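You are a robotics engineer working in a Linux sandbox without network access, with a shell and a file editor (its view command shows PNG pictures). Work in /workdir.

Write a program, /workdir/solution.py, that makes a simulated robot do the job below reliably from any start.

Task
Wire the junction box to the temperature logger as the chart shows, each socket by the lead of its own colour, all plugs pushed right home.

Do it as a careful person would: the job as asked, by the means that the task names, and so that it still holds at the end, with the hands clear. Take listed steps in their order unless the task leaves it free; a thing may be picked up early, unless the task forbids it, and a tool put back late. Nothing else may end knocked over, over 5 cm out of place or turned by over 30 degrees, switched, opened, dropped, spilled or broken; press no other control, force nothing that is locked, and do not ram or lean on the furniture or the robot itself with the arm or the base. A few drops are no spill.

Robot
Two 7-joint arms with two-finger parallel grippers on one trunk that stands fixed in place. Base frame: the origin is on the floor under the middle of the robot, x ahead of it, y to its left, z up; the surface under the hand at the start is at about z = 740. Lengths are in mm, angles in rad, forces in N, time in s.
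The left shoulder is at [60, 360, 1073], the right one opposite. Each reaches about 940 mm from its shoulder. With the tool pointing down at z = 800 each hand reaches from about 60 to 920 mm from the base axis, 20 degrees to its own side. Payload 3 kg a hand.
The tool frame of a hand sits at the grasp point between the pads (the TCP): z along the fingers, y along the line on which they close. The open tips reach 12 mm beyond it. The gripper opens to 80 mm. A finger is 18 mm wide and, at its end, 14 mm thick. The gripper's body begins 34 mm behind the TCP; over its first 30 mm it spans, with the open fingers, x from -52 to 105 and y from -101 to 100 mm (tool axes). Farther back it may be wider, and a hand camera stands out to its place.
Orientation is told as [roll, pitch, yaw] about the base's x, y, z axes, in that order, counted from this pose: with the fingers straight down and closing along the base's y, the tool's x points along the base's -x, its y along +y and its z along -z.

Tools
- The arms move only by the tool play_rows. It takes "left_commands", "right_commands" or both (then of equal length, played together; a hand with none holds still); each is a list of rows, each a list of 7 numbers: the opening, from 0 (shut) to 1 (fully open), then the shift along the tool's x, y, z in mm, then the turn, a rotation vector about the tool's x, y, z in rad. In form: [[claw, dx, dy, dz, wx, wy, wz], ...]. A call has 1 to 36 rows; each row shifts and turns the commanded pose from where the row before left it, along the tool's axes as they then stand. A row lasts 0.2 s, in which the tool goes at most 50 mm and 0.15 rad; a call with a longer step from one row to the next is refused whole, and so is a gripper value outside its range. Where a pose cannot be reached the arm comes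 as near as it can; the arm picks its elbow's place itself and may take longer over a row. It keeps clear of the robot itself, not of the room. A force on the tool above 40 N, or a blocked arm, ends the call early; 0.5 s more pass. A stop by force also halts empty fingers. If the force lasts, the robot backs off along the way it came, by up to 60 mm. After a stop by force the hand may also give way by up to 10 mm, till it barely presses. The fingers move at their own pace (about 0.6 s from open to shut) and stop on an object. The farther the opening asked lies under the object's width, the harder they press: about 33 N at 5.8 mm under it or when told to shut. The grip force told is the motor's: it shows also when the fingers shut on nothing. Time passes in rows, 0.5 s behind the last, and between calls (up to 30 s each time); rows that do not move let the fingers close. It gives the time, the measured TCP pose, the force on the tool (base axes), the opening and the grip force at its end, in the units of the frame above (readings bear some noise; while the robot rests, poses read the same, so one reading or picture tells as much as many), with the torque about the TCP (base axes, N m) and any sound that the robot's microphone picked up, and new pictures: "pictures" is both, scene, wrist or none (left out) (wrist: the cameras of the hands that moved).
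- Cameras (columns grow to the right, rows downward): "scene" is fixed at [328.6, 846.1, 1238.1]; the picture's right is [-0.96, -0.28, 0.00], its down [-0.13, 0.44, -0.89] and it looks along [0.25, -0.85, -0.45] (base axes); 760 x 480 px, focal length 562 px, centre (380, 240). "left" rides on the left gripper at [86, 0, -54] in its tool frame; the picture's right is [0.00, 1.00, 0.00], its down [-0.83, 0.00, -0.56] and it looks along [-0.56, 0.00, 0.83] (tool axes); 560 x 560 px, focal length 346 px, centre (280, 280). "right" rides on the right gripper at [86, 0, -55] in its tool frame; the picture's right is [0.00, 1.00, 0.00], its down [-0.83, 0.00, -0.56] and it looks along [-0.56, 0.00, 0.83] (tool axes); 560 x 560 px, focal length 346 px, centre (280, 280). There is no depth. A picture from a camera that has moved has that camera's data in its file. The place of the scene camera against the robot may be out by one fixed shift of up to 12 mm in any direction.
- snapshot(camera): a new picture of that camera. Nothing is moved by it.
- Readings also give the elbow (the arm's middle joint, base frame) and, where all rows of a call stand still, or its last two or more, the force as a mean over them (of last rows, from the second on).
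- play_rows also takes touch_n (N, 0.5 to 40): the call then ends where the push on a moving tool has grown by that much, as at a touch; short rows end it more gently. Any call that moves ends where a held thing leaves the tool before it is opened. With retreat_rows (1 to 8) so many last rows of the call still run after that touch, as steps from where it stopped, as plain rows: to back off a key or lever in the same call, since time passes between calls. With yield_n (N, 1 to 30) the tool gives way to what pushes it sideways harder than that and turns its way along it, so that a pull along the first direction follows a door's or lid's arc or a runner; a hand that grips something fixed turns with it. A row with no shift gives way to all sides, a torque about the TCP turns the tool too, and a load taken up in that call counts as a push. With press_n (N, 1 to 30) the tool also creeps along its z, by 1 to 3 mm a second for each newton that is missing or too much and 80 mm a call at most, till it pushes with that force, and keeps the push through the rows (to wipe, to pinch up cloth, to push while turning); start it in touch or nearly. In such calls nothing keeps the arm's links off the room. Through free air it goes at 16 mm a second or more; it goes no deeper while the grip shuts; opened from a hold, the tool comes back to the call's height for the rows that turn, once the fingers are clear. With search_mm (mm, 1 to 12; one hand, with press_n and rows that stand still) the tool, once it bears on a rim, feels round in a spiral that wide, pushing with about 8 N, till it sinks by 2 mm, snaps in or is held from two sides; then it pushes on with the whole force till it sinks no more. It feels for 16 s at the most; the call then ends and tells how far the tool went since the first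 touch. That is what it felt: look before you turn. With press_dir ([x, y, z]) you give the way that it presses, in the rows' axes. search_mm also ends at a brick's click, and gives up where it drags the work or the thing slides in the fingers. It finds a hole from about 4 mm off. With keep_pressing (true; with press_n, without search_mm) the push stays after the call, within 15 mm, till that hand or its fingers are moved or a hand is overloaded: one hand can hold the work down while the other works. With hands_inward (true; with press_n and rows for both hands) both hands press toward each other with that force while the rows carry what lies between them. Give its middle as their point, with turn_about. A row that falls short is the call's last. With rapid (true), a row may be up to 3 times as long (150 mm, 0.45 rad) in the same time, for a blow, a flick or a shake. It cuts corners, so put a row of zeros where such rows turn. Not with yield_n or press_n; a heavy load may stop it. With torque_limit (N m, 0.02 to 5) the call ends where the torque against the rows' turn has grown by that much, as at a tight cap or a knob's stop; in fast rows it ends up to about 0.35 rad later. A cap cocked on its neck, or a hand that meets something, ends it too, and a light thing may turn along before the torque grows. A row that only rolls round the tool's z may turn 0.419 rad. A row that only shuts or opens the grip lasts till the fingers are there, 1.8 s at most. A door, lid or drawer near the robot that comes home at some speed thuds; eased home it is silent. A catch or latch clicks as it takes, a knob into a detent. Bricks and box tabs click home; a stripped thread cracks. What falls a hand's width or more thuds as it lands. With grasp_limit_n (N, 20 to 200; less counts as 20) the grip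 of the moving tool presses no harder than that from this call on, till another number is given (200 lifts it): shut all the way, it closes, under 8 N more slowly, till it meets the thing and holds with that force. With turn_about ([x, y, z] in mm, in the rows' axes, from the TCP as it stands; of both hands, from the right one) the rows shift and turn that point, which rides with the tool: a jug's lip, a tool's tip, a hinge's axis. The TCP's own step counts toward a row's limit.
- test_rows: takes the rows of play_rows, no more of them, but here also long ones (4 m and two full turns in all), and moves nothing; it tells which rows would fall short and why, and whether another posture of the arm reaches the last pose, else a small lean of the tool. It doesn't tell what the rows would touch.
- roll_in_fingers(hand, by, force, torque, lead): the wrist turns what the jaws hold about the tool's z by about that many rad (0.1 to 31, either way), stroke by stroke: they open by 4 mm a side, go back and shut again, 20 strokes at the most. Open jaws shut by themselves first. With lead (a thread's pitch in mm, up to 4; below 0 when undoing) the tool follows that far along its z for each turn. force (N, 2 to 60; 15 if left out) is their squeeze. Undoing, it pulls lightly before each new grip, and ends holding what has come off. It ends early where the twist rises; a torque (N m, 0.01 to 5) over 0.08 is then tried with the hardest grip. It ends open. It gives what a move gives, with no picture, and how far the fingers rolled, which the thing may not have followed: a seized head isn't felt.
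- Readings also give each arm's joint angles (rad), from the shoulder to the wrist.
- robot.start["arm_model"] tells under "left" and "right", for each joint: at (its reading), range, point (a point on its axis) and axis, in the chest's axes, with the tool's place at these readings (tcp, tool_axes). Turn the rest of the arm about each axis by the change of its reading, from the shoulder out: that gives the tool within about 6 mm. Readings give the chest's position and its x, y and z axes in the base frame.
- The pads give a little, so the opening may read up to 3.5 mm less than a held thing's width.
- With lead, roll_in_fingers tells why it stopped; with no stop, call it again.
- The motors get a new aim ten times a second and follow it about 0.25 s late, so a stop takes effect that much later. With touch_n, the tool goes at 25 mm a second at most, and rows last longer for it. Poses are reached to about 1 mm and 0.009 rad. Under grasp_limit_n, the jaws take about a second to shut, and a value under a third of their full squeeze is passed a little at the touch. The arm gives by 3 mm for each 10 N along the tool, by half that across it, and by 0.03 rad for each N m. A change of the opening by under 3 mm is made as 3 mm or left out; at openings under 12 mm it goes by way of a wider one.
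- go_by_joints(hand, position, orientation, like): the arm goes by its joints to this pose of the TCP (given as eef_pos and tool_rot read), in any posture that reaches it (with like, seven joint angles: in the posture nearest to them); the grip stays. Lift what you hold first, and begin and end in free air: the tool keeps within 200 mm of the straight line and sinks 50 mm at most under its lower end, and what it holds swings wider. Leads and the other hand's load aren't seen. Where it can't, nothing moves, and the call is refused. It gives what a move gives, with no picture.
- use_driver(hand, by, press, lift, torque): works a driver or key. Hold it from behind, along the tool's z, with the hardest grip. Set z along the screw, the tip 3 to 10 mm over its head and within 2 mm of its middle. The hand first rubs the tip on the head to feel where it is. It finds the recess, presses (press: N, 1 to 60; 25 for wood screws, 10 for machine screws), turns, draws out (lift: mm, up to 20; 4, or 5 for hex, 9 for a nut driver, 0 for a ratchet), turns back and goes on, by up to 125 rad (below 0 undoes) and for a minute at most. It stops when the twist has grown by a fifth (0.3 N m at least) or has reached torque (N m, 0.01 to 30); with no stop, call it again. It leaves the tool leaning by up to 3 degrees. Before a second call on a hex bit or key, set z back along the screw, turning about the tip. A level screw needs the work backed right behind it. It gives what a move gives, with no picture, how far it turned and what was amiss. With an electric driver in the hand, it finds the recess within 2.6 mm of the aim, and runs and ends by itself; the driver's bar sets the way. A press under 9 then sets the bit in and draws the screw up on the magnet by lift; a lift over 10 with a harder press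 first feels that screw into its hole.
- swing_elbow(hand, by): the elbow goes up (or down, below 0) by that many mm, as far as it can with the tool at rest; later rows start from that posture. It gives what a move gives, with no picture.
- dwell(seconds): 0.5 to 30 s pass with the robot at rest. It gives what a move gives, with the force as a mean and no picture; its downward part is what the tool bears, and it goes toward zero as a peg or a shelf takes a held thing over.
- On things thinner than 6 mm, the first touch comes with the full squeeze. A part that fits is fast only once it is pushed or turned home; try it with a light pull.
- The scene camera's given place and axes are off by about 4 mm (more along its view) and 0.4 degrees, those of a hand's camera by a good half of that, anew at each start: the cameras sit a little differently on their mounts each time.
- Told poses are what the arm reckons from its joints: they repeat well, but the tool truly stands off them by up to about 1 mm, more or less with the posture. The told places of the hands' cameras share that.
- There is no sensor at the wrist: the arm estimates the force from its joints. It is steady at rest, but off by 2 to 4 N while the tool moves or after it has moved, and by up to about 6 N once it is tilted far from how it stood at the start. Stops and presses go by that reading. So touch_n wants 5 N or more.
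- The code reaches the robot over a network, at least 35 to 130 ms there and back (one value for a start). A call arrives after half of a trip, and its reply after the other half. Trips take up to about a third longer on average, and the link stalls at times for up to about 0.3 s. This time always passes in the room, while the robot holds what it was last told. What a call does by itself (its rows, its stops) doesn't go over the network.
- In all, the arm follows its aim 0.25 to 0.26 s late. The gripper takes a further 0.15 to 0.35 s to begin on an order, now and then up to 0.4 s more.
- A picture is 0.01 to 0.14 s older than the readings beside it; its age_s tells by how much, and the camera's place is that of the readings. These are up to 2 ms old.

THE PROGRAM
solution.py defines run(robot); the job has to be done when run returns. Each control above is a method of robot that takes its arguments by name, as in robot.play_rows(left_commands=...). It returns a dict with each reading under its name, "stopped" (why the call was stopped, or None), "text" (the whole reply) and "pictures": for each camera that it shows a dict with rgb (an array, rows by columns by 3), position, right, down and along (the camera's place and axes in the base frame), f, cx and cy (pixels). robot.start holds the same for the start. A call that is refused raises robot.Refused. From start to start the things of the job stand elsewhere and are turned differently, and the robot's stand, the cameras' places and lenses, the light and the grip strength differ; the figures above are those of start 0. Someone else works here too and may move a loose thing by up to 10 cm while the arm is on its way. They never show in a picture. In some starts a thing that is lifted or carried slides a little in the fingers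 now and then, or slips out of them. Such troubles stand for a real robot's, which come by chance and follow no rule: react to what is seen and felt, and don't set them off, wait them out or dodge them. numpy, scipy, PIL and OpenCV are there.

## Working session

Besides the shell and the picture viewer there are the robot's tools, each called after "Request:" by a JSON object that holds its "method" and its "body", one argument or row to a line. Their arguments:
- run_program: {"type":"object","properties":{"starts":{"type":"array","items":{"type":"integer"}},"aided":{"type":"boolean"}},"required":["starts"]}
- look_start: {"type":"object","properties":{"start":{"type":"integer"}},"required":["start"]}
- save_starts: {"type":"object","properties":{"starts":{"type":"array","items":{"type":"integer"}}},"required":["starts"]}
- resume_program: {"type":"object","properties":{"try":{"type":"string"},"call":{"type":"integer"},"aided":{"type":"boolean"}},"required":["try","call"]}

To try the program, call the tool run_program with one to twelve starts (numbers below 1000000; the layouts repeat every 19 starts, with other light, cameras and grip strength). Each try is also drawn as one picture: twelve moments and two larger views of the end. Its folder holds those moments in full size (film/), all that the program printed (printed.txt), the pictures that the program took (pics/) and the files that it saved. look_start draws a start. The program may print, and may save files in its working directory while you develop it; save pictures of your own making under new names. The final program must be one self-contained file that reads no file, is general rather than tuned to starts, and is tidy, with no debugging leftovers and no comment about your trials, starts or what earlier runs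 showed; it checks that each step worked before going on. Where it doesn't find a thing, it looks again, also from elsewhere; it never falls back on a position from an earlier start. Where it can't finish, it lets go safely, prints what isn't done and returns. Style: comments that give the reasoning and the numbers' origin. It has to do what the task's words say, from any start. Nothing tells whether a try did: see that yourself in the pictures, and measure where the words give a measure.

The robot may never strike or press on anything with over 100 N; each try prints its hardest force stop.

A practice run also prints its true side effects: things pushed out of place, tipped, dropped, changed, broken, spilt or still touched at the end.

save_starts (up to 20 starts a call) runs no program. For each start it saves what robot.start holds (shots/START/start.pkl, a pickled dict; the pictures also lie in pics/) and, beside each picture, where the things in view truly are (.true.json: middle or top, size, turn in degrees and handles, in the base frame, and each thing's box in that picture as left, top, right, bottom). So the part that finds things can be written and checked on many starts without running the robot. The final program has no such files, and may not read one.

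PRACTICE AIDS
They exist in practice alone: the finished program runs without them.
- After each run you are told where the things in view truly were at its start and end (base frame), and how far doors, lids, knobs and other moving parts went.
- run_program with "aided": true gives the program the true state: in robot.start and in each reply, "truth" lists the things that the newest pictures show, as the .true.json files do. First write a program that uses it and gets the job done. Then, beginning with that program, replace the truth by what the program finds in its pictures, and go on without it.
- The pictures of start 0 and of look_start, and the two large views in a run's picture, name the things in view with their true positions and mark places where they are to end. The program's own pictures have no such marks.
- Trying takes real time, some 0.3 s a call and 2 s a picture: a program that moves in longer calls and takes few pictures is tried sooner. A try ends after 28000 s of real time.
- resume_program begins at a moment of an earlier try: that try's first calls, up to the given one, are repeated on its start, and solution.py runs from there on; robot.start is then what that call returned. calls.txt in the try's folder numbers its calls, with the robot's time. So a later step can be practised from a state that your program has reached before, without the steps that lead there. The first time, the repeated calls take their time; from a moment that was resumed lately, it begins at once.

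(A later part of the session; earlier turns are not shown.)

```bash
cd /workdir && cat src/e_job.py
```

```text
# ---------------------------------------------------------------- the job

HOME = NOSE + PIN - DEPTH     # from a box's face to the label's middle when a plug is home
CARRY_Z = SEATED_Z + THICK + 5    # a carried label: just over the plugs that are in
LEANS = range(0, 15, 2)       # leaning adds reach; from 15 on the camera nears the cords


def grip_pose(plug, yaw, lean, roll):
    """Fingers round the plug, 3 mm behind its middle, their tips just off what it lies on."""
    pose = np.array([0, 0, 0, yaw, lean, roll], float)
    axes = tool_axes(pose)
    hold = plug.place - 3 * heading(plug.yaw) - 4 * UP
    z = plug.place[2] - THICK + 0.6 - (FINGER_TIPS @ axes.T)[:, 2].min()
    return shifted(pose, hold + axes[:, 2] * (z - hold[2]) / axes[2, 2])


def label_place(socket, yaw, gap):
    """Where the label is when the pins' tips are this far in front of the socket."""
    return socket - (NOSE + PIN + gap) * heading(yaw) + THICK / 2 * UP


class Job:
    def __init__(self, robot):
        self.hands = self.left, self.right = Hand(robot, 'left'), Hand(robot, 'right')
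        self.junction = Row('junction box', [None] * len(COLOURS))
        self.logger = Row('logger', ['white'] * CHANNELS)
        self.rows = self.junction, self.logger
        self.loose = []            # (plug on the mat, the picture that last showed it)
        self.working = self.hands  # the hands that are not at rest

    # ---- looking

    def use(self, hand):
        """Only one hand is over the board at a time."""
        for other in self.working:
            if other is not hand:
                other.travel(other.rest)
        self.working = (hand,)

    def survey(self, x, y, z=MAT_Z + 225, hand=None):
        """Look down from here and take in what shows. Returns the rows seen whole."""
        pose = np.array([x, y, z, 0, 0, 0], float)
        hand = hand or min(self.hands, key=lambda hand: hand.stretch(pose))
        if hand.reached(pose) is None:
            return []
        self.use(hand)
        hand.opening = 80.0        # wide open, the fingers hide only the picture's corners
        hand.travel(pose)
        picture = hand.picture()
        plugs = find_plugs(picture, (LYING_Z + SEATED_Z) / 2)
        as_seated = [at_height(picture.slide(plug.place, SEATED_Z) + HOME * heading(plug.yaw), SOCKET_Z)
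                     for plug in plugs]
        sightings = find_sockets(picture) + [Sighting(place, plug.colour, True)
                                             for plug, place in zip(plugs, as_seated) if abs(plug.yaw) < 45]
        seen = [row for row in self.rows if row.update(sightings)]
        # Seen from the front, a plug on the mat looks further from the box than any that is in.
        lying = [plug._replace(place=picture.slide(plug.place, LYING_Z))
                 for plug, place in zip(plugs, as_seated)
                 if not any(row.covers(place, DEPTH + 3) and abs(plug.yaw - row.yaw) < 10
                            for row in self.placed_rows)]
        kept = [(plug, shown) for plug, shown in self.loose if not picture.shows(plug.place, 40)
                and not any(new.colour == plug.colour and apart(new.place, plug.place) < 25 for new in lying)]
        self.loose = [(plug, picture) for plug in lying] + kept
        log_survey(self, seen, lying)  # dbg
        return seen

    @property
    def placed_rows(self):
        return [row for row in self.rows if row.first is not None]

    def viewpoints(self):
        """Places that between them show all the table that the arms reach, the likeliest first."""
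        return [(x, y, MAT_Z + 240) for x in (630, 490, 720) for y in (300, -80, 110, -280, 490)]

    def look_at(self, row):
        """Place a row anew: from in front of where it was, else from further round."""
        near = []
        if row.first is not None:
            x, y, _ = row.middle
            near = [(x - 125, y), (x - 160, y + 25, MAT_Z + 200), (x - 100, y - 25, MAT_Z + 250)]
        return any(row in self.survey(*view) for view in near + self.viewpoints())

    def lying(self, colour):
        """A lead's loose plugs, newest sighting first, with the pictures that showed them."""
        ends = 2 - sum(seated == colour for row in self.rows for seated, _ in row.plugs.values())
        return [entry for entry in self.loose if entry[0].colour == colour][:max(ends, 0)], ends

    def find_lead(self, colour):
        """The loose plugs of a lead; looks all over the table if one is missing."""
        for view in self.viewpoints():
            found, ends = self.lying(colour)
            if len(found) == ends:
                break
            self.survey(*view)
        return self.lying(colour)[0]

    def close_look(self, hand, plug, reach=25):
        """The same plug in a picture from where the hand is, or None."""
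        picture = hand.picture()
        found = [seen for seen in find_plugs(picture, plug.place[2], plug.place, (reach + 15, reach + 15))
                 if seen.colour == plug.colour and abs(wrap(seen.yaw - plug.yaw)) < 30]
        return min(found, key=lambda seen: apart(seen.place, plug.place), default=None), picture

    def calibrate(self, hand):
        """Find how far the camera sits off its told place, which may be 5 mm.

        A label on the mat is at a known height, which gives the error along the fingers. The
        error across them turns with the hand, so two looks a quarter turn apart give that.
        """
        for plug, _ in sorted(self.loose, key=lambda entry: apart(entry[0].place, hand.rest))[:4]:
            looks = []
            for yaw in (0, 80 * hand.sign):
                pose = hand.reached(np.r_[at_height(plug.place, BOX_TOP + 15), yaw, 0, 0])
                self.use(hand)
                seen = pose is not None and hand.travel(pose) and self.close_look(hand, plug)[0]
                if seen:
                    looks.append((seen.place, tool_axes(hand.pose)))
            if len(looks) == 2:
                (first, first_axes), (second, second_axes) = looks
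                error = np.linalg.solve([*(second_axes - first_axes)[:2], (first_axes + second_axes)[2] / 2],
                                        [*(first - second)[:2], LYING_Z - (first + second)[2] / 2])
                log('camera error', hand.side, error)  # dbg
                if np.abs(error).max() < 8:       # more than that, and the plug was moved
                    hand.camera_error += error
                    return

    def read_chart(self):
        behind = (self.junction.socket(len(COLOURS) - 1) + self.logger.first) / 2 + [170, -20, 0]
        for back, side, z, lean in ((230, 0, 270, 38), (260, 20, 250, 42), (220, -20, 290, 33)):
            pose = np.array([behind[0] - back, behind[1] + side, MAT_Z + z, 0, lean, 0])
            hand = min(self.hands, key=lambda hand: hand.stretch(pose))
            self.use(hand)
            hand.opening = 80.0
            hand.travel(pose)
            channels = read_chart(hand.picture(), behind)
            log('chart', channels, DBG[-1])  # dbg
            if channels:
                return channels
        return None

    # ---- planning

    def clear(self, pose, margin=1.5):
        """Whether the hand stays off the boxes."""
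        hull = pose[:3] + HULL @ tool_axes(pose).T
        low = hull[hull[:, 2] < BOX_TOP + 0.6]
        return not any(row.covers(low, margin).any() for row in self.rows)

    def inserters(self, row, index):
        """The hands that can push a plug into this socket, each with the least lean for it."""
        options = []
        for hand in self.hands:
            for lean in LEANS:
                pose = np.r_[row.socket(index) - 15 * heading(row.yaw) + 6 * UP, row.yaw, lean, 0]
                if hand.reached(pose) is not None:
                    # Upright is best, but better to lean than to work with a straight arm.
                    options.append((lean + 0.6 * max(hand.stretch(pose) - 685, 0) + hand.stretch(pose) / 1e3, hand, lean))
        leans = {}
        for _, hand, lean in sorted(options, key=lambda option: option[0]):
            leans.setdefault(hand, lean)
        return list(leans.items())

    def square_grip(self, hand, plug, lean, spare):
        """The grip for inserting: pads flat on the plug's sides, camera behind it."""
        roll = np.degrees(np.arcsin(plug.axes[2, 1]))
        pose = hand.reached(grip_pose(plug, plug.yaw, lean, roll if abs(roll) > 2.5 else 0), spare)
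        return pose if pose is not None and self.clear(pose, 1.5 + spare) else None

    def any_grip(self, hand, plug, spare):
        """A grip that will do to move a plug, as upright as can be.

        The hand is 200 wide along the line on which the fingers close. Over a plug that lies
        beside a box it must be rolled away from the box, and then only pinches the plug.
        """
        tilts = lattice((0, 180), (0, 6, 12), np.arange(-14, 14.1, 0.25))
        for reverse, lean, roll in sorted(tilts, key=lambda tilt: np.abs(tilt) @ (1 / 45, 0.2, 1)):
            pose = hand.reached(grip_pose(plug, plug.yaw + reverse, lean, roll), spare)
            if pose is not None and self.clear(pose):
                return pose
        return None

    def ends(self, colour):
        """Where the sleeves of a lead's plugs end."""
        seated = [row.socket(index) - (HOME + NOSE + RELIEF) * heading(row.yaw)
                  for row in self.rows for index, (there, _) in row.plugs.items() if there == colour]
        return seated + [plug.tail for plug, _ in self.lying(colour)[0]]

    def resting_place(self, hand, grip, plug, picture, takers):
        """The nearest clear spot where a plug can be put so that a taker gets a square grip.

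        Returns the shift and the turn that take it there, or None.
        """
        ground = picture.ground(MAT_Z + 3, plug.place, (200, 300))
        busy = clutter(picture, ground)
        # The plug takes the first stretch of its cord along; tall things look shifted.
        own = (ground - picture.slide(plug.place - 5 * UP, MAT_Z + 3)) @ plug.axes
        busy[(np.abs(own[..., 1]) < FLANK + 7) & (np.abs(own[..., 0] + 15) < 55)] = 0
        other_end = max(self.ends(plug.colour), key=lambda end: apart(end, plug.tail))
        span = max(apart(other_end, plug.tail), LEAD - 30)
        x, y = np.mgrid[-36:37, -36:37]
        spots, options = ground[::4, ::4].reshape(-1, 3), []
        for spin in range(-180, 181, 15):
            way = heading(plug.yaw + spin)
            along, beside = np.abs(x * way[0] + y * way[1]), np.abs(y * way[0] - x * way[1])
            # Costs in mm of way: a cord under the body tilts it, one under the rest hardly matters.
            weight = (1.5 * ((along < NOSE + 2) & (beside < FLANK + 3)) + 0.1 * ((along < 33) & (beside < 8))
                      + 0.1 * ((along < 14) & (beside < 31)))
            cost = cv2.filter2D(busy, -1, weight)[::4, ::4].ravel() + 0.3 * abs(spin)
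            cost += np.linalg.norm((spots - plug.place)[:, :2], axis=1)
            fits = np.linalg.norm((spots - (NOSE + RELIEF) * way - other_end)[:, :2], axis=1) <= span
            for row in self.rows:
                fits &= ~row.covers(spots, NOSE + PIN + 6)
            options += [(cost[k], spin, k) for k in np.flatnonzero(fits & (cost < 450))]
        for cost, spin, k in sorted(options):
            there = Plug(plug.colour, at_height(spots[k], LYING_Z), turn('z', plug.yaw + spin))
            # It may settle a few degrees off when it is let go.
            if not any(all(self.square_grip(taker, there._replace(axes=there.axes @ turn('z', off)), lean, 5)
                           is not None for off in (-6, 6)) for taker, lean in takers):
                continue
            end = np.r_[there.place + turn('z', spin) @ (grip[:3] - plug.place), grip[3] + spin, grip[4:]]
            reached = hand.reached(end)
            if reached is not None and abs(reached[3] - end[3]) < 1 and self.clear(end) and all(
                    self.clear(shifted(pose, 18 * UP)) for pose in np.linspace(grip, end, 9)):
                log('resting place', there.place, there.yaw, 'cost', cost, 'way', apart(there.place, plug.place))  # dbg
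                return there
        return None

    # ---- handling

    def pick(self, hand, plug, plan):
        """Look at a plug from close by, grip it as plan(plug) says, and check the grip.

        Returns the plug in tool axes, or None with the hand empty and clear.
        """
        self.use(hand)
        hand.opening = OPENING
        if not hand.travel(shifted(plan(plug), 42 * UP)):
            return None
        seen, picture = self.close_look(hand, plug)
        if seen is None:
            log('pick: not seen')  # dbg
            return None
        log('pick: seen', seen.place, seen.yaw, 'tilt', np.degrees(seen.axes[2, :2]), 'expected', plug.place, plug.yaw)  # dbg
        plug = seen._replace(place=picture.slide(seen.place, plug.place[2]))
        grip = plan(plug)
        if grip is None or not hand.go(shifted(grip, 16 * UP), step=20):
            return None
        hand.go(grip, step=2, free=False, touch_n=6)
        # A finger may stand on a cord (4 thick); any higher, and it stands on something else.
        if hand.pose[2] < grip[2] + 6:
            hand.set_opening(0)
            if hand.width > 26:        # a cord is caught beside the plug: grip above it
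                hand.set_opening(OPENING)
                hand.go(shifted(grip, 5 * UP))
                hand.set_opening(0)
        if hand.holds_plug:
            self.loose = [entry for entry in self.loose if apart(entry[0].place, plug.place) > 20]
            return hand.in_tool(plug)
        self.let_go(hand)
        return None

    def let_go(self, hand):
        hand.set_opening(OPENING)
        hand.go(shifted(hand.aim, 40 * UP), step=15)

    def put_down(self, hand, held):
        """Lower what the hand holds onto the mat where it is, and let go."""
        if hand.width > 10:
            body = held.point(lattice((-NOSE, NOSE), (-FLANK, FLANK), [-THICK]))
            lowest = (np.vstack([body, FINGER_TIPS]) @ tool_axes(hand.aim).T)[:, 2].min()
            down = shifted(hand.aim, (MAT_Z + 0.3 - lowest - hand.aim[2]) * UP)
            if hand.go(lifted(down, min(down[2] + 12, hand.aim[2])), step=15):
                hand.go(down, step=2, free=False, touch_n=6)
        self.let_go(hand)

    def move_aside(self, plug, picture, takers):
        """Put a plug where a hand that reaches its socket can get a square grip on it."""
        grips = [(hand, self.any_grip(hand, plug, 5)) for hand in self.hands]
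        for hand, grip in sorted(((h, g) for h, g in grips if g is not None), key=lambda pair: pair[0].stretch(pair[1])):
            there = self.resting_place(hand, grip, plug, picture, takers)
            if there is None:
                continue
            log('move aside', hand.side, grip)  # dbg
            held = self.pick(hand, plug, lambda seen: self.any_grip(hand, seen, 0))
            if held is not None:
                start = hand.aim
                axes = tool_axes(start)
                spin = wrap(there.yaw - Plug(None, None, axes @ held.axes).yaw)
                end = np.r_[there.place - turn('z', spin) @ axes @ held.place, start[3] + spin, start[4:]]
                end[2] = start[2]
                hand.go(shifted(start, 18 * UP), shifted(end, 18 * UP), step=10)
                self.put_down(hand, held)
                self.survey(there.place[0] - 20, there.place[1], MAT_Z + 200, hand)
            return True
        return False

    def insert(self, hand, held, row, index):
        """Carry a held plug to its socket, line it up and push it home."""
        socket, yaw = row.socket(index), row.yaw

        def pose_at(gap):
            return hand.pose_for(held, label_place(socket, yaw, gap), yaw)

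        rise = CARRY_Z - SEATED_Z
        start = lifted(hand.aim, pose_at(0)[2] + rise)
        away = shifted(start, -max(50 - row.standoff(start[:3]), 0) * heading(yaw))   # room to turn the pins
        if not hand.go(start, away, shifted(pose_at(30), rise * UP), step=15):
            return self.put_down(hand, held)
        for _ in range(4):
            views = []
            # From 30 and 20 mm away the holes show beyond the plug at any of the leans.
            for gap in (30, 20):
                if not (hand.go(pose_at(gap), step=10) and hand.holds_plug):
                    return self.put_down(hand, held)
                axes = tool_axes(hand.pose)
                seen, picture = self.close_look(hand, Plug(held.colour, hand.pose[:3] + axes @ held.place, axes @ held.axes), 10)
                if seen is None:
                    log('insert: plug not seen')  # dbg
                    return self.put_down(hand, held)
                held = hand.in_tool(Plug(seen.colour, *fit_label(picture, seen.place, seen.axes, 10, 15)[:2]))
                holes = find_holes(picture, socket, yaw)
                miss = None  # dbg
                if holes is not None:
                    views.append((picture, holes))
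                    socket, miss = triangulate(views, socket, yaw)
                log('insert: held', held.place, pose_of([0, 0, 0], held.axes.T, 0)[3:], 'holes %.2f' % DBG[-1], 'socket', socket, socket - row.socket(index), miss)  # dbg
                if hand.reached(pose_at(-DEPTH), -4) is None or not self.clear(pose_at(-DEPTH)):
                    log('insert: bad grip')  # dbg
                    return self.put_down(hand, held)
            if not views or miss > 1:
                break
            if hand.go(pose_at(3), step=8) and self.push(hand, pose_at(0), heading(yaw), 0):
                return self.let_go(hand)
        hand.go(pose_at(20), step=5, free=False)
        return self.put_down(hand, held)

    def push(self, hand, mouth, way, depth):
        """Push a plug on from this depth. Returns whether it is in far enough to be let go.

        mouth is the hand's pose at which the pins touch the socket. The arm is a spring of
        3 N/mm, so the aim's lead over the plug sets the force: some 6 N slide the pins in,
        some 15 N take them over the catch. Much more would shove the board along, hence the
        small steps, which end as the catch is heard.
        """
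        for aim in (5, *np.arange(DEPTH + 2, DEPTH + 28, 1.5)):
            if aim < depth:
                continue
            went = hand.go(shifted(mouth, aim * way), step=2, free=False)
            depth = (hand.pose - mouth)[:3] @ way
            snapped = 'snap' in hand.reply['text']
            log('   push %.1f depth %.1f' % (aim, depth), hand.force, 'SNAP' if snapped else '')  # dbg
            if snapped or not went or depth < 2 or aim - depth > 9:
                break
        hand.go(shifted(hand.aim, ((hand.pose - hand.aim)[:3] @ way) * way), free=False)   # ease off
        return depth > 7 and hand.holds_plug

    def press_home(self, row, index, hand, lean):
        """Grip a plug that stands out of its socket and push it on."""
        colour, out = row.plugs[index]
        plug = Plug(colour, label_place(row.socket(index), row.yaw, out - DEPTH), turn('z', row.yaw))
        if self.pick(hand, plug, lambda seen: self.square_grip(hand, seen, lean, 0)) is not None:
            way = heading(row.yaw)
            self.push(hand, shifted(hand.aim, (out - DEPTH) * way), way, DEPTH - out)
            self.let_go(hand)

    # ---- the wiring

    @staticmethod
    def is_home(colour, row, index):
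        """The catch holds a plug 4 mm out or right in; the picture is good to about 1 mm."""
        there, out = row.plugs.get(index, (None, 0))
        return there == colour and out < 2

    def connect(self, colour, row, index):
        """Get a plug of this colour home in this socket, whatever state it is found in."""
        for _ in range(8):
            if not self.look_at(row) or self.is_home(colour, row, index):
                return
            log('== connect', colour, row.name, index)  # dbg
            takers = self.inserters(row, index)
            if not takers:
                return
            if index in row.plugs:
                if row.plugs[index][0] != colour:
                    return
                self.press_home(row, index, *takers[0])
                continue
            found = self.find_lead(colour)
            if not found:
                return
            # The junction box stands on the left and gets the lead's left end.
            plug, picture = (max if row is self.junction else min)(found, key=lambda entry: entry[0].place[1])
            direct = [(hand, lean) for hand, lean in takers if self.square_grip(hand, plug, lean, 2) is not None]
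            if direct:
                hand, lean = direct[0]
                log('direct', hand.side, lean)  # dbg
                held = self.pick(hand, plug, lambda seen: self.square_grip(hand, seen, lean, 0))
                if held is not None:
                    self.insert(hand, held, row, index)
            elif not self.move_aside(plug, picture, takers):
                return

    def order(self, channels):
        """All ten connections, in an order in which the cords don't get in each other's way.

        The lead nearest the boxes goes first, so that no cord is drawn over a plug that is
        still to be picked up. Of its ends, that one goes first which leaves more slack.
        """
        steps = []
        for colour in sorted(COLOURS, key=lambda colour: -np.mean([end[0] for end in self.ends(colour)] or [0])):
            pair = [(colour, self.junction, self.junction.colours.index(colour)),
                    (colour, self.logger, channels[colour])]
            ends = sorted(self.ends(colour), key=lambda end: end[1])
            if ends and (apart(self.junction.socket(pair[0][2]), ends[0])
                         > apart(self.logger.socket(pair[1][2]), ends[-1])):
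                pair.reverse()
            steps += pair
        return steps

    def wire(self):
        """Do the job. Returns what is left undone."""
        for row in self.rows:
            if row.first is None and not self.look_at(row):
                return [f'the {row.name} was not found']
        for hand in self.hands[::-1]:
            self.calibrate(hand)
        channels = self.read_chart()
        if channels is None:
            return ['the chart could not be read']
        for colour in COLOURS:
            self.find_lead(colour)
        steps = left = self.order(channels)
        # Later work may disturb earlier work, so each round ends with a look at both boxes.
        for _ in range(3):
            for step in left:
                self.connect(*step)
            seen = [row for row in self.rows if self.look_at(row)]
            left = [step for step in steps if step[1] not in seen or not self.is_home(*step)]
            if not left:
                break
        return [f'{colour} is not home in socket {index + 1} of the {row.name}' for colour, row, index in left]


def run(robot):
    job = Job(robot)
    try:
        undone = job.wire()
    except robot.Refused as refusal:
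        undone = [f'a move was refused: {refusal}']
    for hand in job.working:
        if hand.opening == 0:
            job.let_go(hand)
        hand.travel(hand.rest)
    print('Not done: ' + '; '.join(undone) if undone else 'All ten plugs are home.')
```

```bash
cd /workdir && cat src/z_dev.py build.py lg.py; ls runs; ls runs/007_start8 | head -30
```

```text
import pickle as _pk, traceback as _tb
np.set_printoptions(precision=2, suppress=True, linewidth=220)
_LOG = []; _N = [0]; _T = [0]; _TR = {}; _SUM = []
def log(*a):
    s = ' '.join(('%.2f' % x if isinstance(x, float) else str(x)) for x in a)
    _LOG.append('%6.1f %s' % (_T[0], s))
    if any(k in s for k in ('not seen', 'bad grip', 'STOP', 'MISSED')): _SUM.append(_LOG[-1][:150])
def log_go(h, went, miss, free):
    _T[0] = h.reply['time_s']
    extra = [l for l in h.reply['text'].split('\n') if not l.startswith(('left', 'right', 'time_s', 'chest', 'stopped in', 'stops so'))]
    bad = went and free and (np.abs(miss) > 4).any()
    log('     go', h.side, 'STOP ' + str(h.reply['stopped'])[:90] if not went else ('MISSED' if bad else ''), h.aim, 'miss', miss, 'F', h.force, 'w', h.width, 'str %.0f' % h.stretch(h.aim), 'q7 %.0f' % np.degrees(h.reply[h.side + '_joint angles'][6]), extra or '')
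def log_pic(h, r):
    _N[0] += 1; _T[0] = r.get('time_s', _T[0])
    d = dict(r['pictures'][h.side]); d.update(p=h.pose[:3], R=tool_axes(h.pose), truth=r.get('truth'), w=h.width, side=h.side, err=h.camera_error.copy())
    d['rgb'] = cv2.imencode('.png', d['rgb'])[1]
    _pk.dump(d, open('p%03d.pkl' % _N[0], 'wb')); log('  pic', _N[0], h.side)
def log_survey(j, seen, lying):
    for r in seen: log('  row', r.name, r.first, r.yaw, {k: (c, round(o, 1)) for k, (c, o) in r.plugs.items()})
    log('  lying', '; '.join('%s %.0f,%.0f/%.0f' % (p.colour, *p.place[:2], p.yaw) for p in lying))
_run = run
def run(robot):
    try: _run(robot)
    except Exception: _SUM.append(_tb.format_exc()[-900:])
    finally:
        open('log.txt', 'w').write('\n'.join(_LOG) + '\n')
    n = lambda k: sum(k in l for l in _LOG)
    print('pics', _N[0], 'connect', n('== connect'), 'aside', n('move aside'), 'tries', n('push 5.0'), 'snaps', n('SNAP'))
    print('\n'.join(_SUM[-6:]))
import sys,re
src=''.join(open(f'/workdir/src/{n}.py').read() for n in ('a_head','b_vis','c_sock','d_hand','e_job'))
if len(sys.argv)>1 and sys.argv[1]=='final':
    src=''.join(l for l in src.splitlines(True) if not l.rstrip().endswith('# dbg'))
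else:
    src+=open('/workdir/src/z_dev.py').read()
    for extra in sys.argv[1:]: src+=open(extra).read()
open('/workdir/solution.py','w').write(src)
compile(src,'s','exec');print(len(src.splitlines()),'lines')
import sys,re
d=sys.argv[1];t0=float(sys.argv[2]) if len(sys.argv)>2 else 0;t1=float(sys.argv[3]) if len(sys.argv)>3 else 1e9
mode=sys.argv[4] if len(sys.argv)>4 else ''
last={};pic=''
for l in open(d+'/log.txt'):
    try:t=float(l[:7])
    except: continue
    if not t0<=t<=t1: continue
    s=re.sub(r'\s+',' ',l[7:].strip());s=re.sub(r'(\d\.\d)\d+',r'\1',s)
    if s.startswith('pic '): pic='#'+s.split()[1];continue
    if s.startswith('go') and 'STOP' not in s and 'MISSED' not in s and 'g' not in mode: continue
    s=re.sub(r'stopped in row \d+ \(\w+ hand\): ','',s).replace('the force on the tool changed by as much as was asked; the','touch')
    if s.startswith(('lying','row')):
        if 'l' not in mode: continue
        s=pic+' '+s
    if s.startswith(('pick','insert')): s=pic+' '+s
    if s.startswith('grip 32'): continue
    print('%.0f'%t,s[:190])
002_start17
003_start17
004_start15
005_start0
005_start1
005_start10
005_start11
005_start12
005_start2
005_start3
005_start5
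005_start6
005_start7
005_start8
005_start9
006_start9
007_start8
007_start9
calls.txt
film
film.png
log.txt
p001.pkl
p002.pkl
p003.pkl
p004.pkl
p005.pkl
p006.pkl
p007.pkl
p008.pkl
p009.pkl
p010.pkl
p011.pkl
p012.pkl
p013.pkl
p014.pkl
p015.pkl
p016.pkl
p017.pkl
p018.pkl
p019.pkl
p020.pkl
p021.pkl
p022.pkl
p023.pkl
p024.pkl
p025.pkl
p026.pkl
```

```bash
cd /workdir && python3 lg.py runs/007_start8 0 700 l | cut -c1-230 | head -230
```

```text
5 #1 row junction box [805.2 483.7 775. ] -0.2 {}
5 #1 lying orange 611,442/90; green 686,442/90; purple 649,506/90; black 725,505/90; pink 762,441/89
8 #2 row junction box [804.9 483.6 775. ] -0.2 {}
8 #2 lying orange 611,442/89; purple 649,506/90; green 686,442/90; black 724,505/90; pink 762,441/90
15 #3 row logger [810.0 131.7 775. ] -0.0 {}
15 #3 lying orange 610,-158/-90; green 688,-158/-90; purple 649,-93/-90; black 727,-93/-90; pink 765,-158/-90
23 camera error right [-3.1 -0.9 4.7]
33 camera error left [-0.4 0.1 -1.6]
37 chart {'green': 1, 'pink': 0, 'orange': 3, 'purple': 2, 'black': 5} (array([1. , 0.9, 1. , 0.9, 1. ], dtype=float32), array([0.3, 1. , 0.9 , 0.8, 0.0, 1.3], dtype=float32))
45 #9 row logger [807.7 128.7 775. ] -0.0 {}
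45 #9 lying orange 612,-158/-90; purple 650,-94/-90; green 688,-158/-90; black 726,-94/-90; pink 764,-158/-91
45 == connect pink logger 0
45 resting place [ 656.2 -142.3 763. ] -75.6 cost 143.3 way 109.1
45 move aside right [ 762.9 -155.2 767.2 -90.6 0. 9.2]
52 #10 pick: seen [ 763.8 -157.6 763.1] -89.9 tilt [0.2 0.1] expected [ 764.2 -158.3 763. ] -90.6
56 go right STOP touch [ 762.6 -154.7 767.1 -89.9 0. 9. ] miss [-0.2 0.6 -0.0 0.2 -0. 0.2] F [ 0.1 -0.6 2.6] w 31.7 str 625 q7 96
56 grip 0 25.0 [-0.2 -0.7 0.5]
63 go right STOP touch [ 653.8 -139.0 767.5 -75.5 -0.0 9.1] miss [ 0.6 -0.1 5.4 -0.1 -0.1 -0.0] F [-2.5 -1.2 3.1] w 25.0 str 527 q7 83
70 #11 lying orange 612,-158/-90; green 689,-158/-90; black 726,-94/-90; pink 655,-144/-83
73 #12 row logger [808.1 128.8 775. ] -0.0 {}
73 #12 lying orange 612,-158/-90; green 689,-158/-90; black 727,-94/-89; pink 655,-145/-83
73 == connect pink logger 0
73 direct left 0
84 #13 pick: seen [ 653.4 -143.5 766.5] -83.0 tilt [-9.6 0.4] expected [ 655.1 -145.2 763. ] -82.9
87 go left STOP touch c [ 653.4 -143.6 762.6 -83.0 0. 0. ] miss [ 0.4 -0.4 13.3 0.1 -0. 0.1] F [-0.5 0.4 -0.1] w 31.7 str 698 q7 -37
97 #14 row logger [808.2 128.4 775. ] -0.0 {}
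97 #14 lying orange 612,-158/-90; green 689,-158/-90; black 727,-95/-90; pink 655,-146/-83
97 == connect pink logger 0
97 direct left 0
107 #15 pick: seen [ 653.2 -143.1 766.5] -83.0 tilt [-10. -0.0] expected [ 655.0 -145.7 763. ] -82.7
110 go left STOP touch c [ 653.3 -143.3 762.6 -83.0 0. 0. ] miss [ 0.7 -0.1 13.5 0.0 -0.1 0. ] F [-0.3 1.2 -1. ] w 31.7 str 698 q7 -37
120 #16 row logger [808.3 129. 775. ] -0.0 {}
120 #16 lying orange 613,-158/-90; green 689,-158/-90; black 727,-94/-90; pink 655,-145/-83
120 == connect pink logger 0
120 direct left 0
129 #17 pick: seen [ 653.2 -143.6 766.2] -83.2 tilt [-9.9 0.2] expected [ 655.2 -145.3 763. ] -83.2
132 go left STOP touch c [ 653.2 -143.5 762.6 -83.2 0. 0. ] miss [ 1.1 0.4 13.3 -0.0 0. 0.1] F [-0.1 0.8 -0.1] w 31.7 str 698 q7 -37
142 #18 row logger [808.0 129.0 775. ] -0.0 {}
142 #18 lying orange 613,-158/-90; green 689,-158/-90; black 727,-94/-90; pink 655,-145/-83
142 == connect pink logger 0
142 direct left 0
152 #19 pick: seen [ 653.2 -143.4 766.1 ] -83.1 tilt [-9.9 0.2] expected [ 654.9 -145.3 763. ] -83.0
155 go left STOP touch c [ 653.2 -143.1 762.6 -83.1 0. 0. ] miss [ 0.8 -0.5 13.3 0.1 0.2 0. ] F [ 0.3 1.3 -0.5] w 31.7 str 698 q7 -36
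165 #20 row logger [808.2 128.7 775. ] -0.0 {}
165 #20 lying orange 613,-158/-90; green 689,-159/-90; black 727,-94/-90; pink 655,-146/-83
165 == connect pink logger 0
165 direct left 0
175 #21 pick: seen [ 653.1 -143.6 766.3 ] -83.2 tilt [-9.6 0.2] expected [ 654.9 -145.5 763. ] -83.1
178 go left STOP touch c [ 653.1 -143.6 762.6 -83.2 0. 0. ] miss [ 0.7 0.0 13.3 -0.1 -0.1 0. ] F [0.6 1. 0.4] w 31.7 str 698 q7 -37
188 #22 row logger [807.8 129.2 775. ] -0.0 {}
188 #22 lying orange 613,-158/-90; green 690,-158/-90; black 726,-94/-90; pink 655,-145/-83
188 == connect pink logger 0
188 direct left 0
198 #23 pick: seen [ 653.1 -143.2 766.5] -82.9 tilt [-9.7 0.3] expected [ 654.9 -144.9 763. ] -83.2
201 go left STOP touch c [ 653.1 -143.5 762.6 -82.9 0. 0. ] miss [ 0.5 0.1 13.2 -0.0 -0. 0. ] F [-0.9 1.6 -0.6] w 31.7 str 698 q7 -36
211 #24 row logger [808.1 128.9 775. ] -0.0 {}
211 #24 lying orange 613,-158/-90; green 689,-158/-90; black 727,-94/-90; pink 655,-145/-83
211 == connect pink logger 0
211 direct left 0
221 #25 pick: seen [ 652.9 -143.7 766.0] -83.1 tilt [-9.7 -0.1] expected [ 654.8 -145.1 763. ] -83.2
223 go left STOP touch c [ 652.9 -143.5 762.6 -83.1 0. 0. ] miss [ 0.9 -0.2 13.3 -0.0 0.1 0. ] F [0.5 0.8 0.3] w 31.7 str 698 q7 -36
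229 #26 row junction box [807.2 484.3 775. ] -0.2 {}
229 #26 lying orange 612,443/90; green 688,443/90; purple 650,508/90; black 726,507/89; pink 764,439/90
229 == connect pink junction box 1
229 resting place [743.9 406.7 763. ] -0.1 cost 73.8 way 37.7
229 move aside left [762.5 435.7 767.2 89.8 0. -9.2]
236 #27 pick: seen [763.8 437.8 763.1] 89.4 tilt [-0.0 -0.2] expected [763.9 438.7 763. ] 89.8
240 grip 0 24.7 [0. 1.2 0.8]
252 #28 row junction box [806.7 484.2 775. ] -0.2 {}
252 #28 lying purple 650,507/90; green 688,442/90; black 726,507/89; pink 746,409/15
255 #29 row junction box [806.3 484.3 775. ] -0.2 {}
255 #29 lying orange 611,443/90; purple 649,507/90; green 687,443/90; black 726,507/90; pink 746,409/15
255 == connect pink junction box 1
255 resting place [741.7 400.6 763. ] -0.2 cost 13.4 way 8.9
255 move aside left [742.8 407.9 762.9 14.7 0. -0.7]
260 #30 pick: seen [745.2 408.3 764.5] 14.5 tilt [-2.1 -0.2] expected [745.7 408.6 763. ] 14.7
264 go left STOP touch c [743.6 407.9 762.9 14.5 0. -0.7] miss [-0.2 0.4 3.6 0.0 0.1 0.1] F [-0.3 1.2 0.6] w 31.7 str 606 q7 12
264 grip 0 24.2 [-0.3 1.9 0.9]
273 #31 row junction box [806.5 484.3 775. ] -0.2 {}
273 #31 lying green 687,443/90; purple 649,508/90; black 726,507/90; pink 743,404/8
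276 #32 row junction box [806.2 484.3 775. ] -0.2 {}
276 #32 lying orange 611,443/90; purple 649,507/90; green 687,443/90; black 725,506/90; pink 743,403/8
276 == connect pink junction box 1
276 direct left 0
280 #33 pick: seen [742.9 402.9 764.7] 8.2 tilt [-2.5 -0.3] expected [743.3 403.4 763. ] 8.4
284 grip 0 24.2 [0.5 1.7 3.5]
288 #34 insert: held [-2.0 -1.0 -0.8] [-0.0 2.1 -0.1] holes 0.9 socket [806.8 428.6 775.3] [ 0.8 -0.6 0.3] 0.0
289 #35 insert: held [-2.0 -0.9 -1.3] [-0.1 2.1 -0.1] holes 0.9 socket [809.2 428.6 774.5] [ 3.2 -0.6 -0.4] 0.4
292 push 5.0 depth 4.7 [-4.5 0.2 4.3]
294 push 15.5 depth 11.4 [-19.9 -0.7 9.7] SNAP
299 #36 row junction box [807.7 484.3 775. ] -0.4 {1: ('pink', -0.5)}
299 #36 lying orange 611,443/90; purple 650,524/88; green 688,442/90; black 726,506/90
302 #37 row junction box [807.5 484.4 775. ] -0.4 {1: ('pink', -0.5)}
302 #37 lying orange 611,443/90; green 687,443/90; purple 650,524/88; black 725,507/89
302 == connect black junction box 4
302 resting place [697.3 502.5 763. ] 89.3 cost 28.2 way 28.2
302 move aside left [724.6 503.5 765.7 89.3 0. -6.2]
309 #38 pick: seen [725.8 505.3 763.7] 89.5 tilt [-0.0 -0.2] expected [725.3 506.5 763. ] 89.3
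312 grip 0 24.7 [-1. 2.7 1.1]
324 #39 lying orange 611,443/90; green 687,442/90; purple 650,523/88; black 698,505/90
328 #40 row junction box [807.5 484.5 775. ] -0.3 {1: ('pink', -0.6)}
328 #40 lying orange 611,443/90; purple 650,524/88; green 688,443/90; black 698,507/90
328 == connect black junction box 4
328 direct left 0
334 #41 pick: seen [696.9 503.8 765.8] 90.1 tilt [-7.5 -0.0] expected [697.8 506.5 763. ] 90.3
337 grip 0 24.2 [-0.1 0.3 1.6]
344 #42 insert: held [-0.8 -0.7 -2.8] [-0.0 7.2 -0.0] holes 0.8 socket [807.4 263.9 775.7] [ 1.3 -0.6 0.7] 0.0
345 #43 insert: plug not seen
352 #44 row junction box [807.5 484.2 775. ] -0.5 {1: ('pink', -0.5)}
352 #44 lying orange 611,443/90; purple 650,524/88; green 687,442/90; black 754,265/-23
352 == connect black junction box 4
352 resting place [737.6 264.7 763. ] -7.6 cost 20.7 way 16.0
352 move aside left [749.8 266.3 764.2 -22.6 12. 0. ]
358 #45 pick: seen [754.3 264.6 764.0] -22.7 tilt [0.3 0.1] expected [753.6 264.7 763. ] -22.6
362 grip 0 24.4 [ 0.8 0.8 -0.6]
372 #46 lying green 688,443/90; black 736,265/-21
376 #47 row junction box [807.6 484.2 775. ] -0.4 {1: ('pink', -0.5)}
376 #47 lying orange 611,443/90; purple 650,524/88; green 688,442/90; black 735,265/-21
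376 == connect black junction box 4
376 direct left 0
380 #48 pick: seen [735.5 264.7 764.1] -21.1 tilt [-0.1 0.2] expected [735.1 265.0 763. ] -21.3
383 grip 0 24.2 [1.3 0.8 1.5]
388 #49 insert: held [-2.0 -0.7 -0.6] [0.3 0.1 0.0] holes 0.8 socket [807.2 263.9 775.4] [ 1.4 -0.3 0.4] 0.0
389 #50 insert: plug not seen
397 #51 row junction box [807.3 484.3 775. ] -0.5 {1: ('pink', -0.6)}
397 #51 lying orange 611,443/90; purple 650,524/88; green 687,442/90; black 757,264/-28
397 == connect black junction box 4
397 resting place [745.3 259.7 763. ] 2.1 cost 21.6 way 12.6
397 move aside left [753.1 265.4 766.0 -27.8 12. 3.5 ]
403 #52 pick: seen [758.3 263.5 763.9] -28.2 tilt [0.0 0.2] expected [757.3 263.7 763. ] -27.8
406 grip 0 24.2 [-0.9 1. -0.8]
420 #53 lying black 743,261/-19
424 #54 row junction box [807.6 484.2 775. ] -0.4 {1: ('pink', -0.6)}
424 #54 lying orange 611,443/90; purple 650,524/88; green 688,442/90; black 742,261/-20
424 == connect black junction box 4
424 resting place [738.2 261.0 763. ] -4.9 cost 8.5 way 4.0
424 move aside left [739.3 262.0 762.9 -19.9 0. 0.7]
429 #55 pick: seen [742.4 260.7 764.0] -19.5 tilt [-0.0 0.8] expected [742.2 261.0 763. ] -19.9
433 go left STOP touch c [740.5 261.3 762.9 -19.5 0. 0.7] miss [ 0.3 0.0 0.4 -0.0 0.1 0.0] F [0.3 1. 0.9] w 32.5 str 608 q7 -7
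433 grip 0 24.2 [0.3 0.9 0.4]
442 #56 lying black 737,262/-19; green 688,443/90
446 #57 row junction box [807.3 484.4 775. ] -0.4 {1: ('pink', -0.6)}
446 #57 lying orange 611,443/90; purple 650,524/88; green 687,443/90; black 736,262/-19
446 == connect black junction box 4
446 direct left 0
449 #58 pick: seen [736.7 261.7 763.9] -18.5 tilt [-0.2 0.2 ] expected [736.2 262.3 763. ] -18.6
453 grip 0 24.2 [-1.1 0.8 2. ]
457 #59 insert: held [-3.0 -0.9 -0.6] [ 0.4 0.3 -0.1] holes 0.8 socket [807.4 263.8 775.3] [ 1.7 -0.6 0.3] 0.0
458 #60 insert: held [-3.0 -0.7 -0.6] [ 0.4 0.2 -0.0] holes 0.8 socket [806.2 263.9 775.7] [ 0.5 -0.5 0.7] 0.3
461 push 5.0 depth 3.9 [-4.9 0.9 2.9]
463 push 15.5 depth 13.2 [-7.2 0.9 2.3] SNAP
468 #61 row junction box [808.2 484.3 775. ] -0.5 {1: ('pink', -0.5), 4: ('black', 0.6)}
468 #61 lying orange 612,443/90; purple 650,525/89; green 688,443/90
476 #62 row logger [808.0 128.8 775. ] -0.0 {}
476 #62 lying orange 613,-158/-90; green 690,-159/-90; purple 655,-70/-93; black 727,-93/-90; pink 655,-121/-93
476 == connect black logger 5
476 resting place [726.5 -92.5 763. ] -30.4 cost 18.0 way 0.0
476 move aside right [725.8 -89.5 765.7 -90.4 0. 6.2]
482 #63 pick: seen [726.0 -91.4 763.9] -91.0 tilt [ 0.3 -0.2] expected [726.5 -92.5 763. ] -90.4
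486 grip 0 24.7 [-0.7 1.4 -0.1]
497 #64 lying orange 613,-158/-90; green 690,-158/-90; black 730,-97/-40; purple 655,-70/-93; pink 655,-120/-93
500 #65 row logger [808.3 128.7 775. ] -0.0 {}
500 #65 lying orange 614,-158/-90; green 690,-159/-90; black 730,-97/-40; purple 655,-70/-93; pink 655,-121/-93
500 == connect black logger 5
500 resting place [729.9 -97.4 763. ] -25.1 cost 4.5 way 0.0
500 move aside right [727.3 -95.2 763.4 -40.1 6. 0. ]
506 #66 pick: seen [728.8 -96.7 763.9] -40.0 tilt [ 0.5 -0.2] expected [729.9 -97.4 763. ] -40.1
510 grip 0 24.2 [-0.7 -0.9 3.3]
519 #67 lying green 690,-158/-90; purple 655,-69/-93; orange 613,-158/-89; black 731,-100/-33; pink 655,-120/-93
523 #68 row logger [808.2 129.1 775. ] -0.0 {}
523 #68 lying orange 613,-158/-90; green 690,-158/-90; black 731,-100/-33; purple 655,-69/-92; pink 655,-121/-93
523 == connect black logger 5
523 direct right 0
527 #69 pick: seen [729.4 -99.8 763.8] -32.8 tilt [ 0.1 -0.2] expected [ 730.6 -100.3 763. ] -32.8
530 grip 0 24.2 [-1.1 -0.9 1.1]
535 #70 insert: held [-1.8 -0.6 1.5] [ 0.9 -8.7 -0.6] holes 0.9 socket [ 807.0 -146.0 775.6] [-1.0 -0.1 0.6] 0.0
536 #71 insert: held [-1.4 -0.6 2.1 ] [ 0.8 -8.7 -0.5] holes 0.9 socket [ 805.4 -146.1 776.1] [-2.6 -0.2 1.1] 0.4
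539 push 5.0 depth 4.3 [-5.2 -1.3 1. ]
541 push 15.5 depth 14.1 [-7. -1.9 2.2] SNAP
546 #72 lying orange 613,-158/-89; green 690,-158/-90; purple 655,-69/-93; black 804,-157/-90; pink 655,-121/-93
556 #73 row logger [807.2 129.0 775. ] -0.2 {5: ('black', -0.1)}
556 #73 lying orange 612,-158/-90; green 688,-158/-90; purple 653,-69/-92; pink 654,-121/-93
565 #74 lying orange 614,-158/-90; green 690,-159/-90; purple 655,-70/-93; black 805,-157/-90; pink 656,-121/-93
574 #75 row logger [806.8 129.0 775. ] -0.1 {5: ('black', -0.1)}
574 #75 lying orange 611,-158/-90; green 688,-158/-90; purple 653,-69/-92; pink 654,-121/-93
574 == connect green logger 1
574 resting place [ 691.7 -146.0 763. ] -45.4 cost 34.7 way 12.6
574 move aside right [ 687.7 -155.0 762.6 -90.4 0. 0. ]
585 #76 pick: seen [ 689.3 -158.0 763.5] -90.2 tilt [ 0.1 -0.0] expected [ 687.7 -158.0 763. ] -90.4
589 grip 0 24.2 [-0.3 -0.5 1.5]
600 #77 lying orange 613,-158/-90; green 695,-151/-61; pink 641,-118/-104
603 #78 lying orange 613,-158/-90; green 694,-153/-61; black 804,-157/-90; pink 641,-120/-104
613 #79 row logger [806.7 129.1 775. ] -0.1 {5: ('black', -0.1)}
613 #79 lying orange 611,-157/-90; green 693,-152/-61; pink 639,-119/-104
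613 == connect green logger 1
613 resting place [ 684.5 -147.9 763. ] -60.8 cost 8.9 way 8.9
613 move aside right [ 691.1 -149.2 762.6 -60.8 0. 0. ]
623 #80 pick: seen [ 693.2 -150.9 765.1] -60.8 tilt [-5.3 -0.0] expected [ 692.5 -151.9 763. ] -60.8
627 grip 0 24.2 [-0.2 0.3 1.2]
638 #81 lying orange 613,-158/-90; green 685,-148/-60; pink 641,-118/-104
641 #82 lying orange 613,-158/-89; green 684,-149/-60; black 804,-157/-89; pink 641,-120/-104
651 #83 row logger [806.8 128.8 775. ] -0.2 {5: ('black', 0.1)}
651 #83 lying orange 611,-158/-90; green 683,-149/-60; pink 639,-119/-104
651 == connect green logger 1
651 direct left 6
657 #84 pick: seen [ 682.8 -147.8 765.9] -60.2 tilt [-7.7 0.1] expected [ 682.9 -148.9 763. ] -60.3
660 grip 0 24.2 [2. 1.7 3.3]
667 #85 insert: held [ 0.5 -1.0 -1.7] [ 0.3 13.9 -0.4] holes 0.9 socket [807.7 73.3 775.4] [ 1.0 -0.4 0.4] 0.0
669 #86 insert: held [ 0.7 -1.1 -2.1] [ 0.3 13.8 -0.4] holes 0.9 socket [808.2 73.3 775.4] [ 1.5 -0.5 0.4] 0.4
672 push 5.0 depth 3.2 [-5.2 1.2 3.8]
673 push 15.5 depth 12.6 [-10.1 2.7 3.3] SNAP
684 #87 lying orange 613,-158/-90; black 804,-157/-90; pink 641,-119/-103
694 #88 row logger [807.3 128.7 775. ] -0.3 {1: ('green', -0.5), 5: ('black', -0.0)}
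694 #88 lying orange 611,-158/-90; pink 639,-119/-103; black 808,279/-92
700 #89 row junction box [807.9 484.1 775. ] -0.4 {1: ('pink', -0.5), 4: ('black', 0.5)}
700 #89 lying orange 611,443/90; purple 650,524/88; green 687,442/90
700 == connect green junction box 0
700 direct left 0
```

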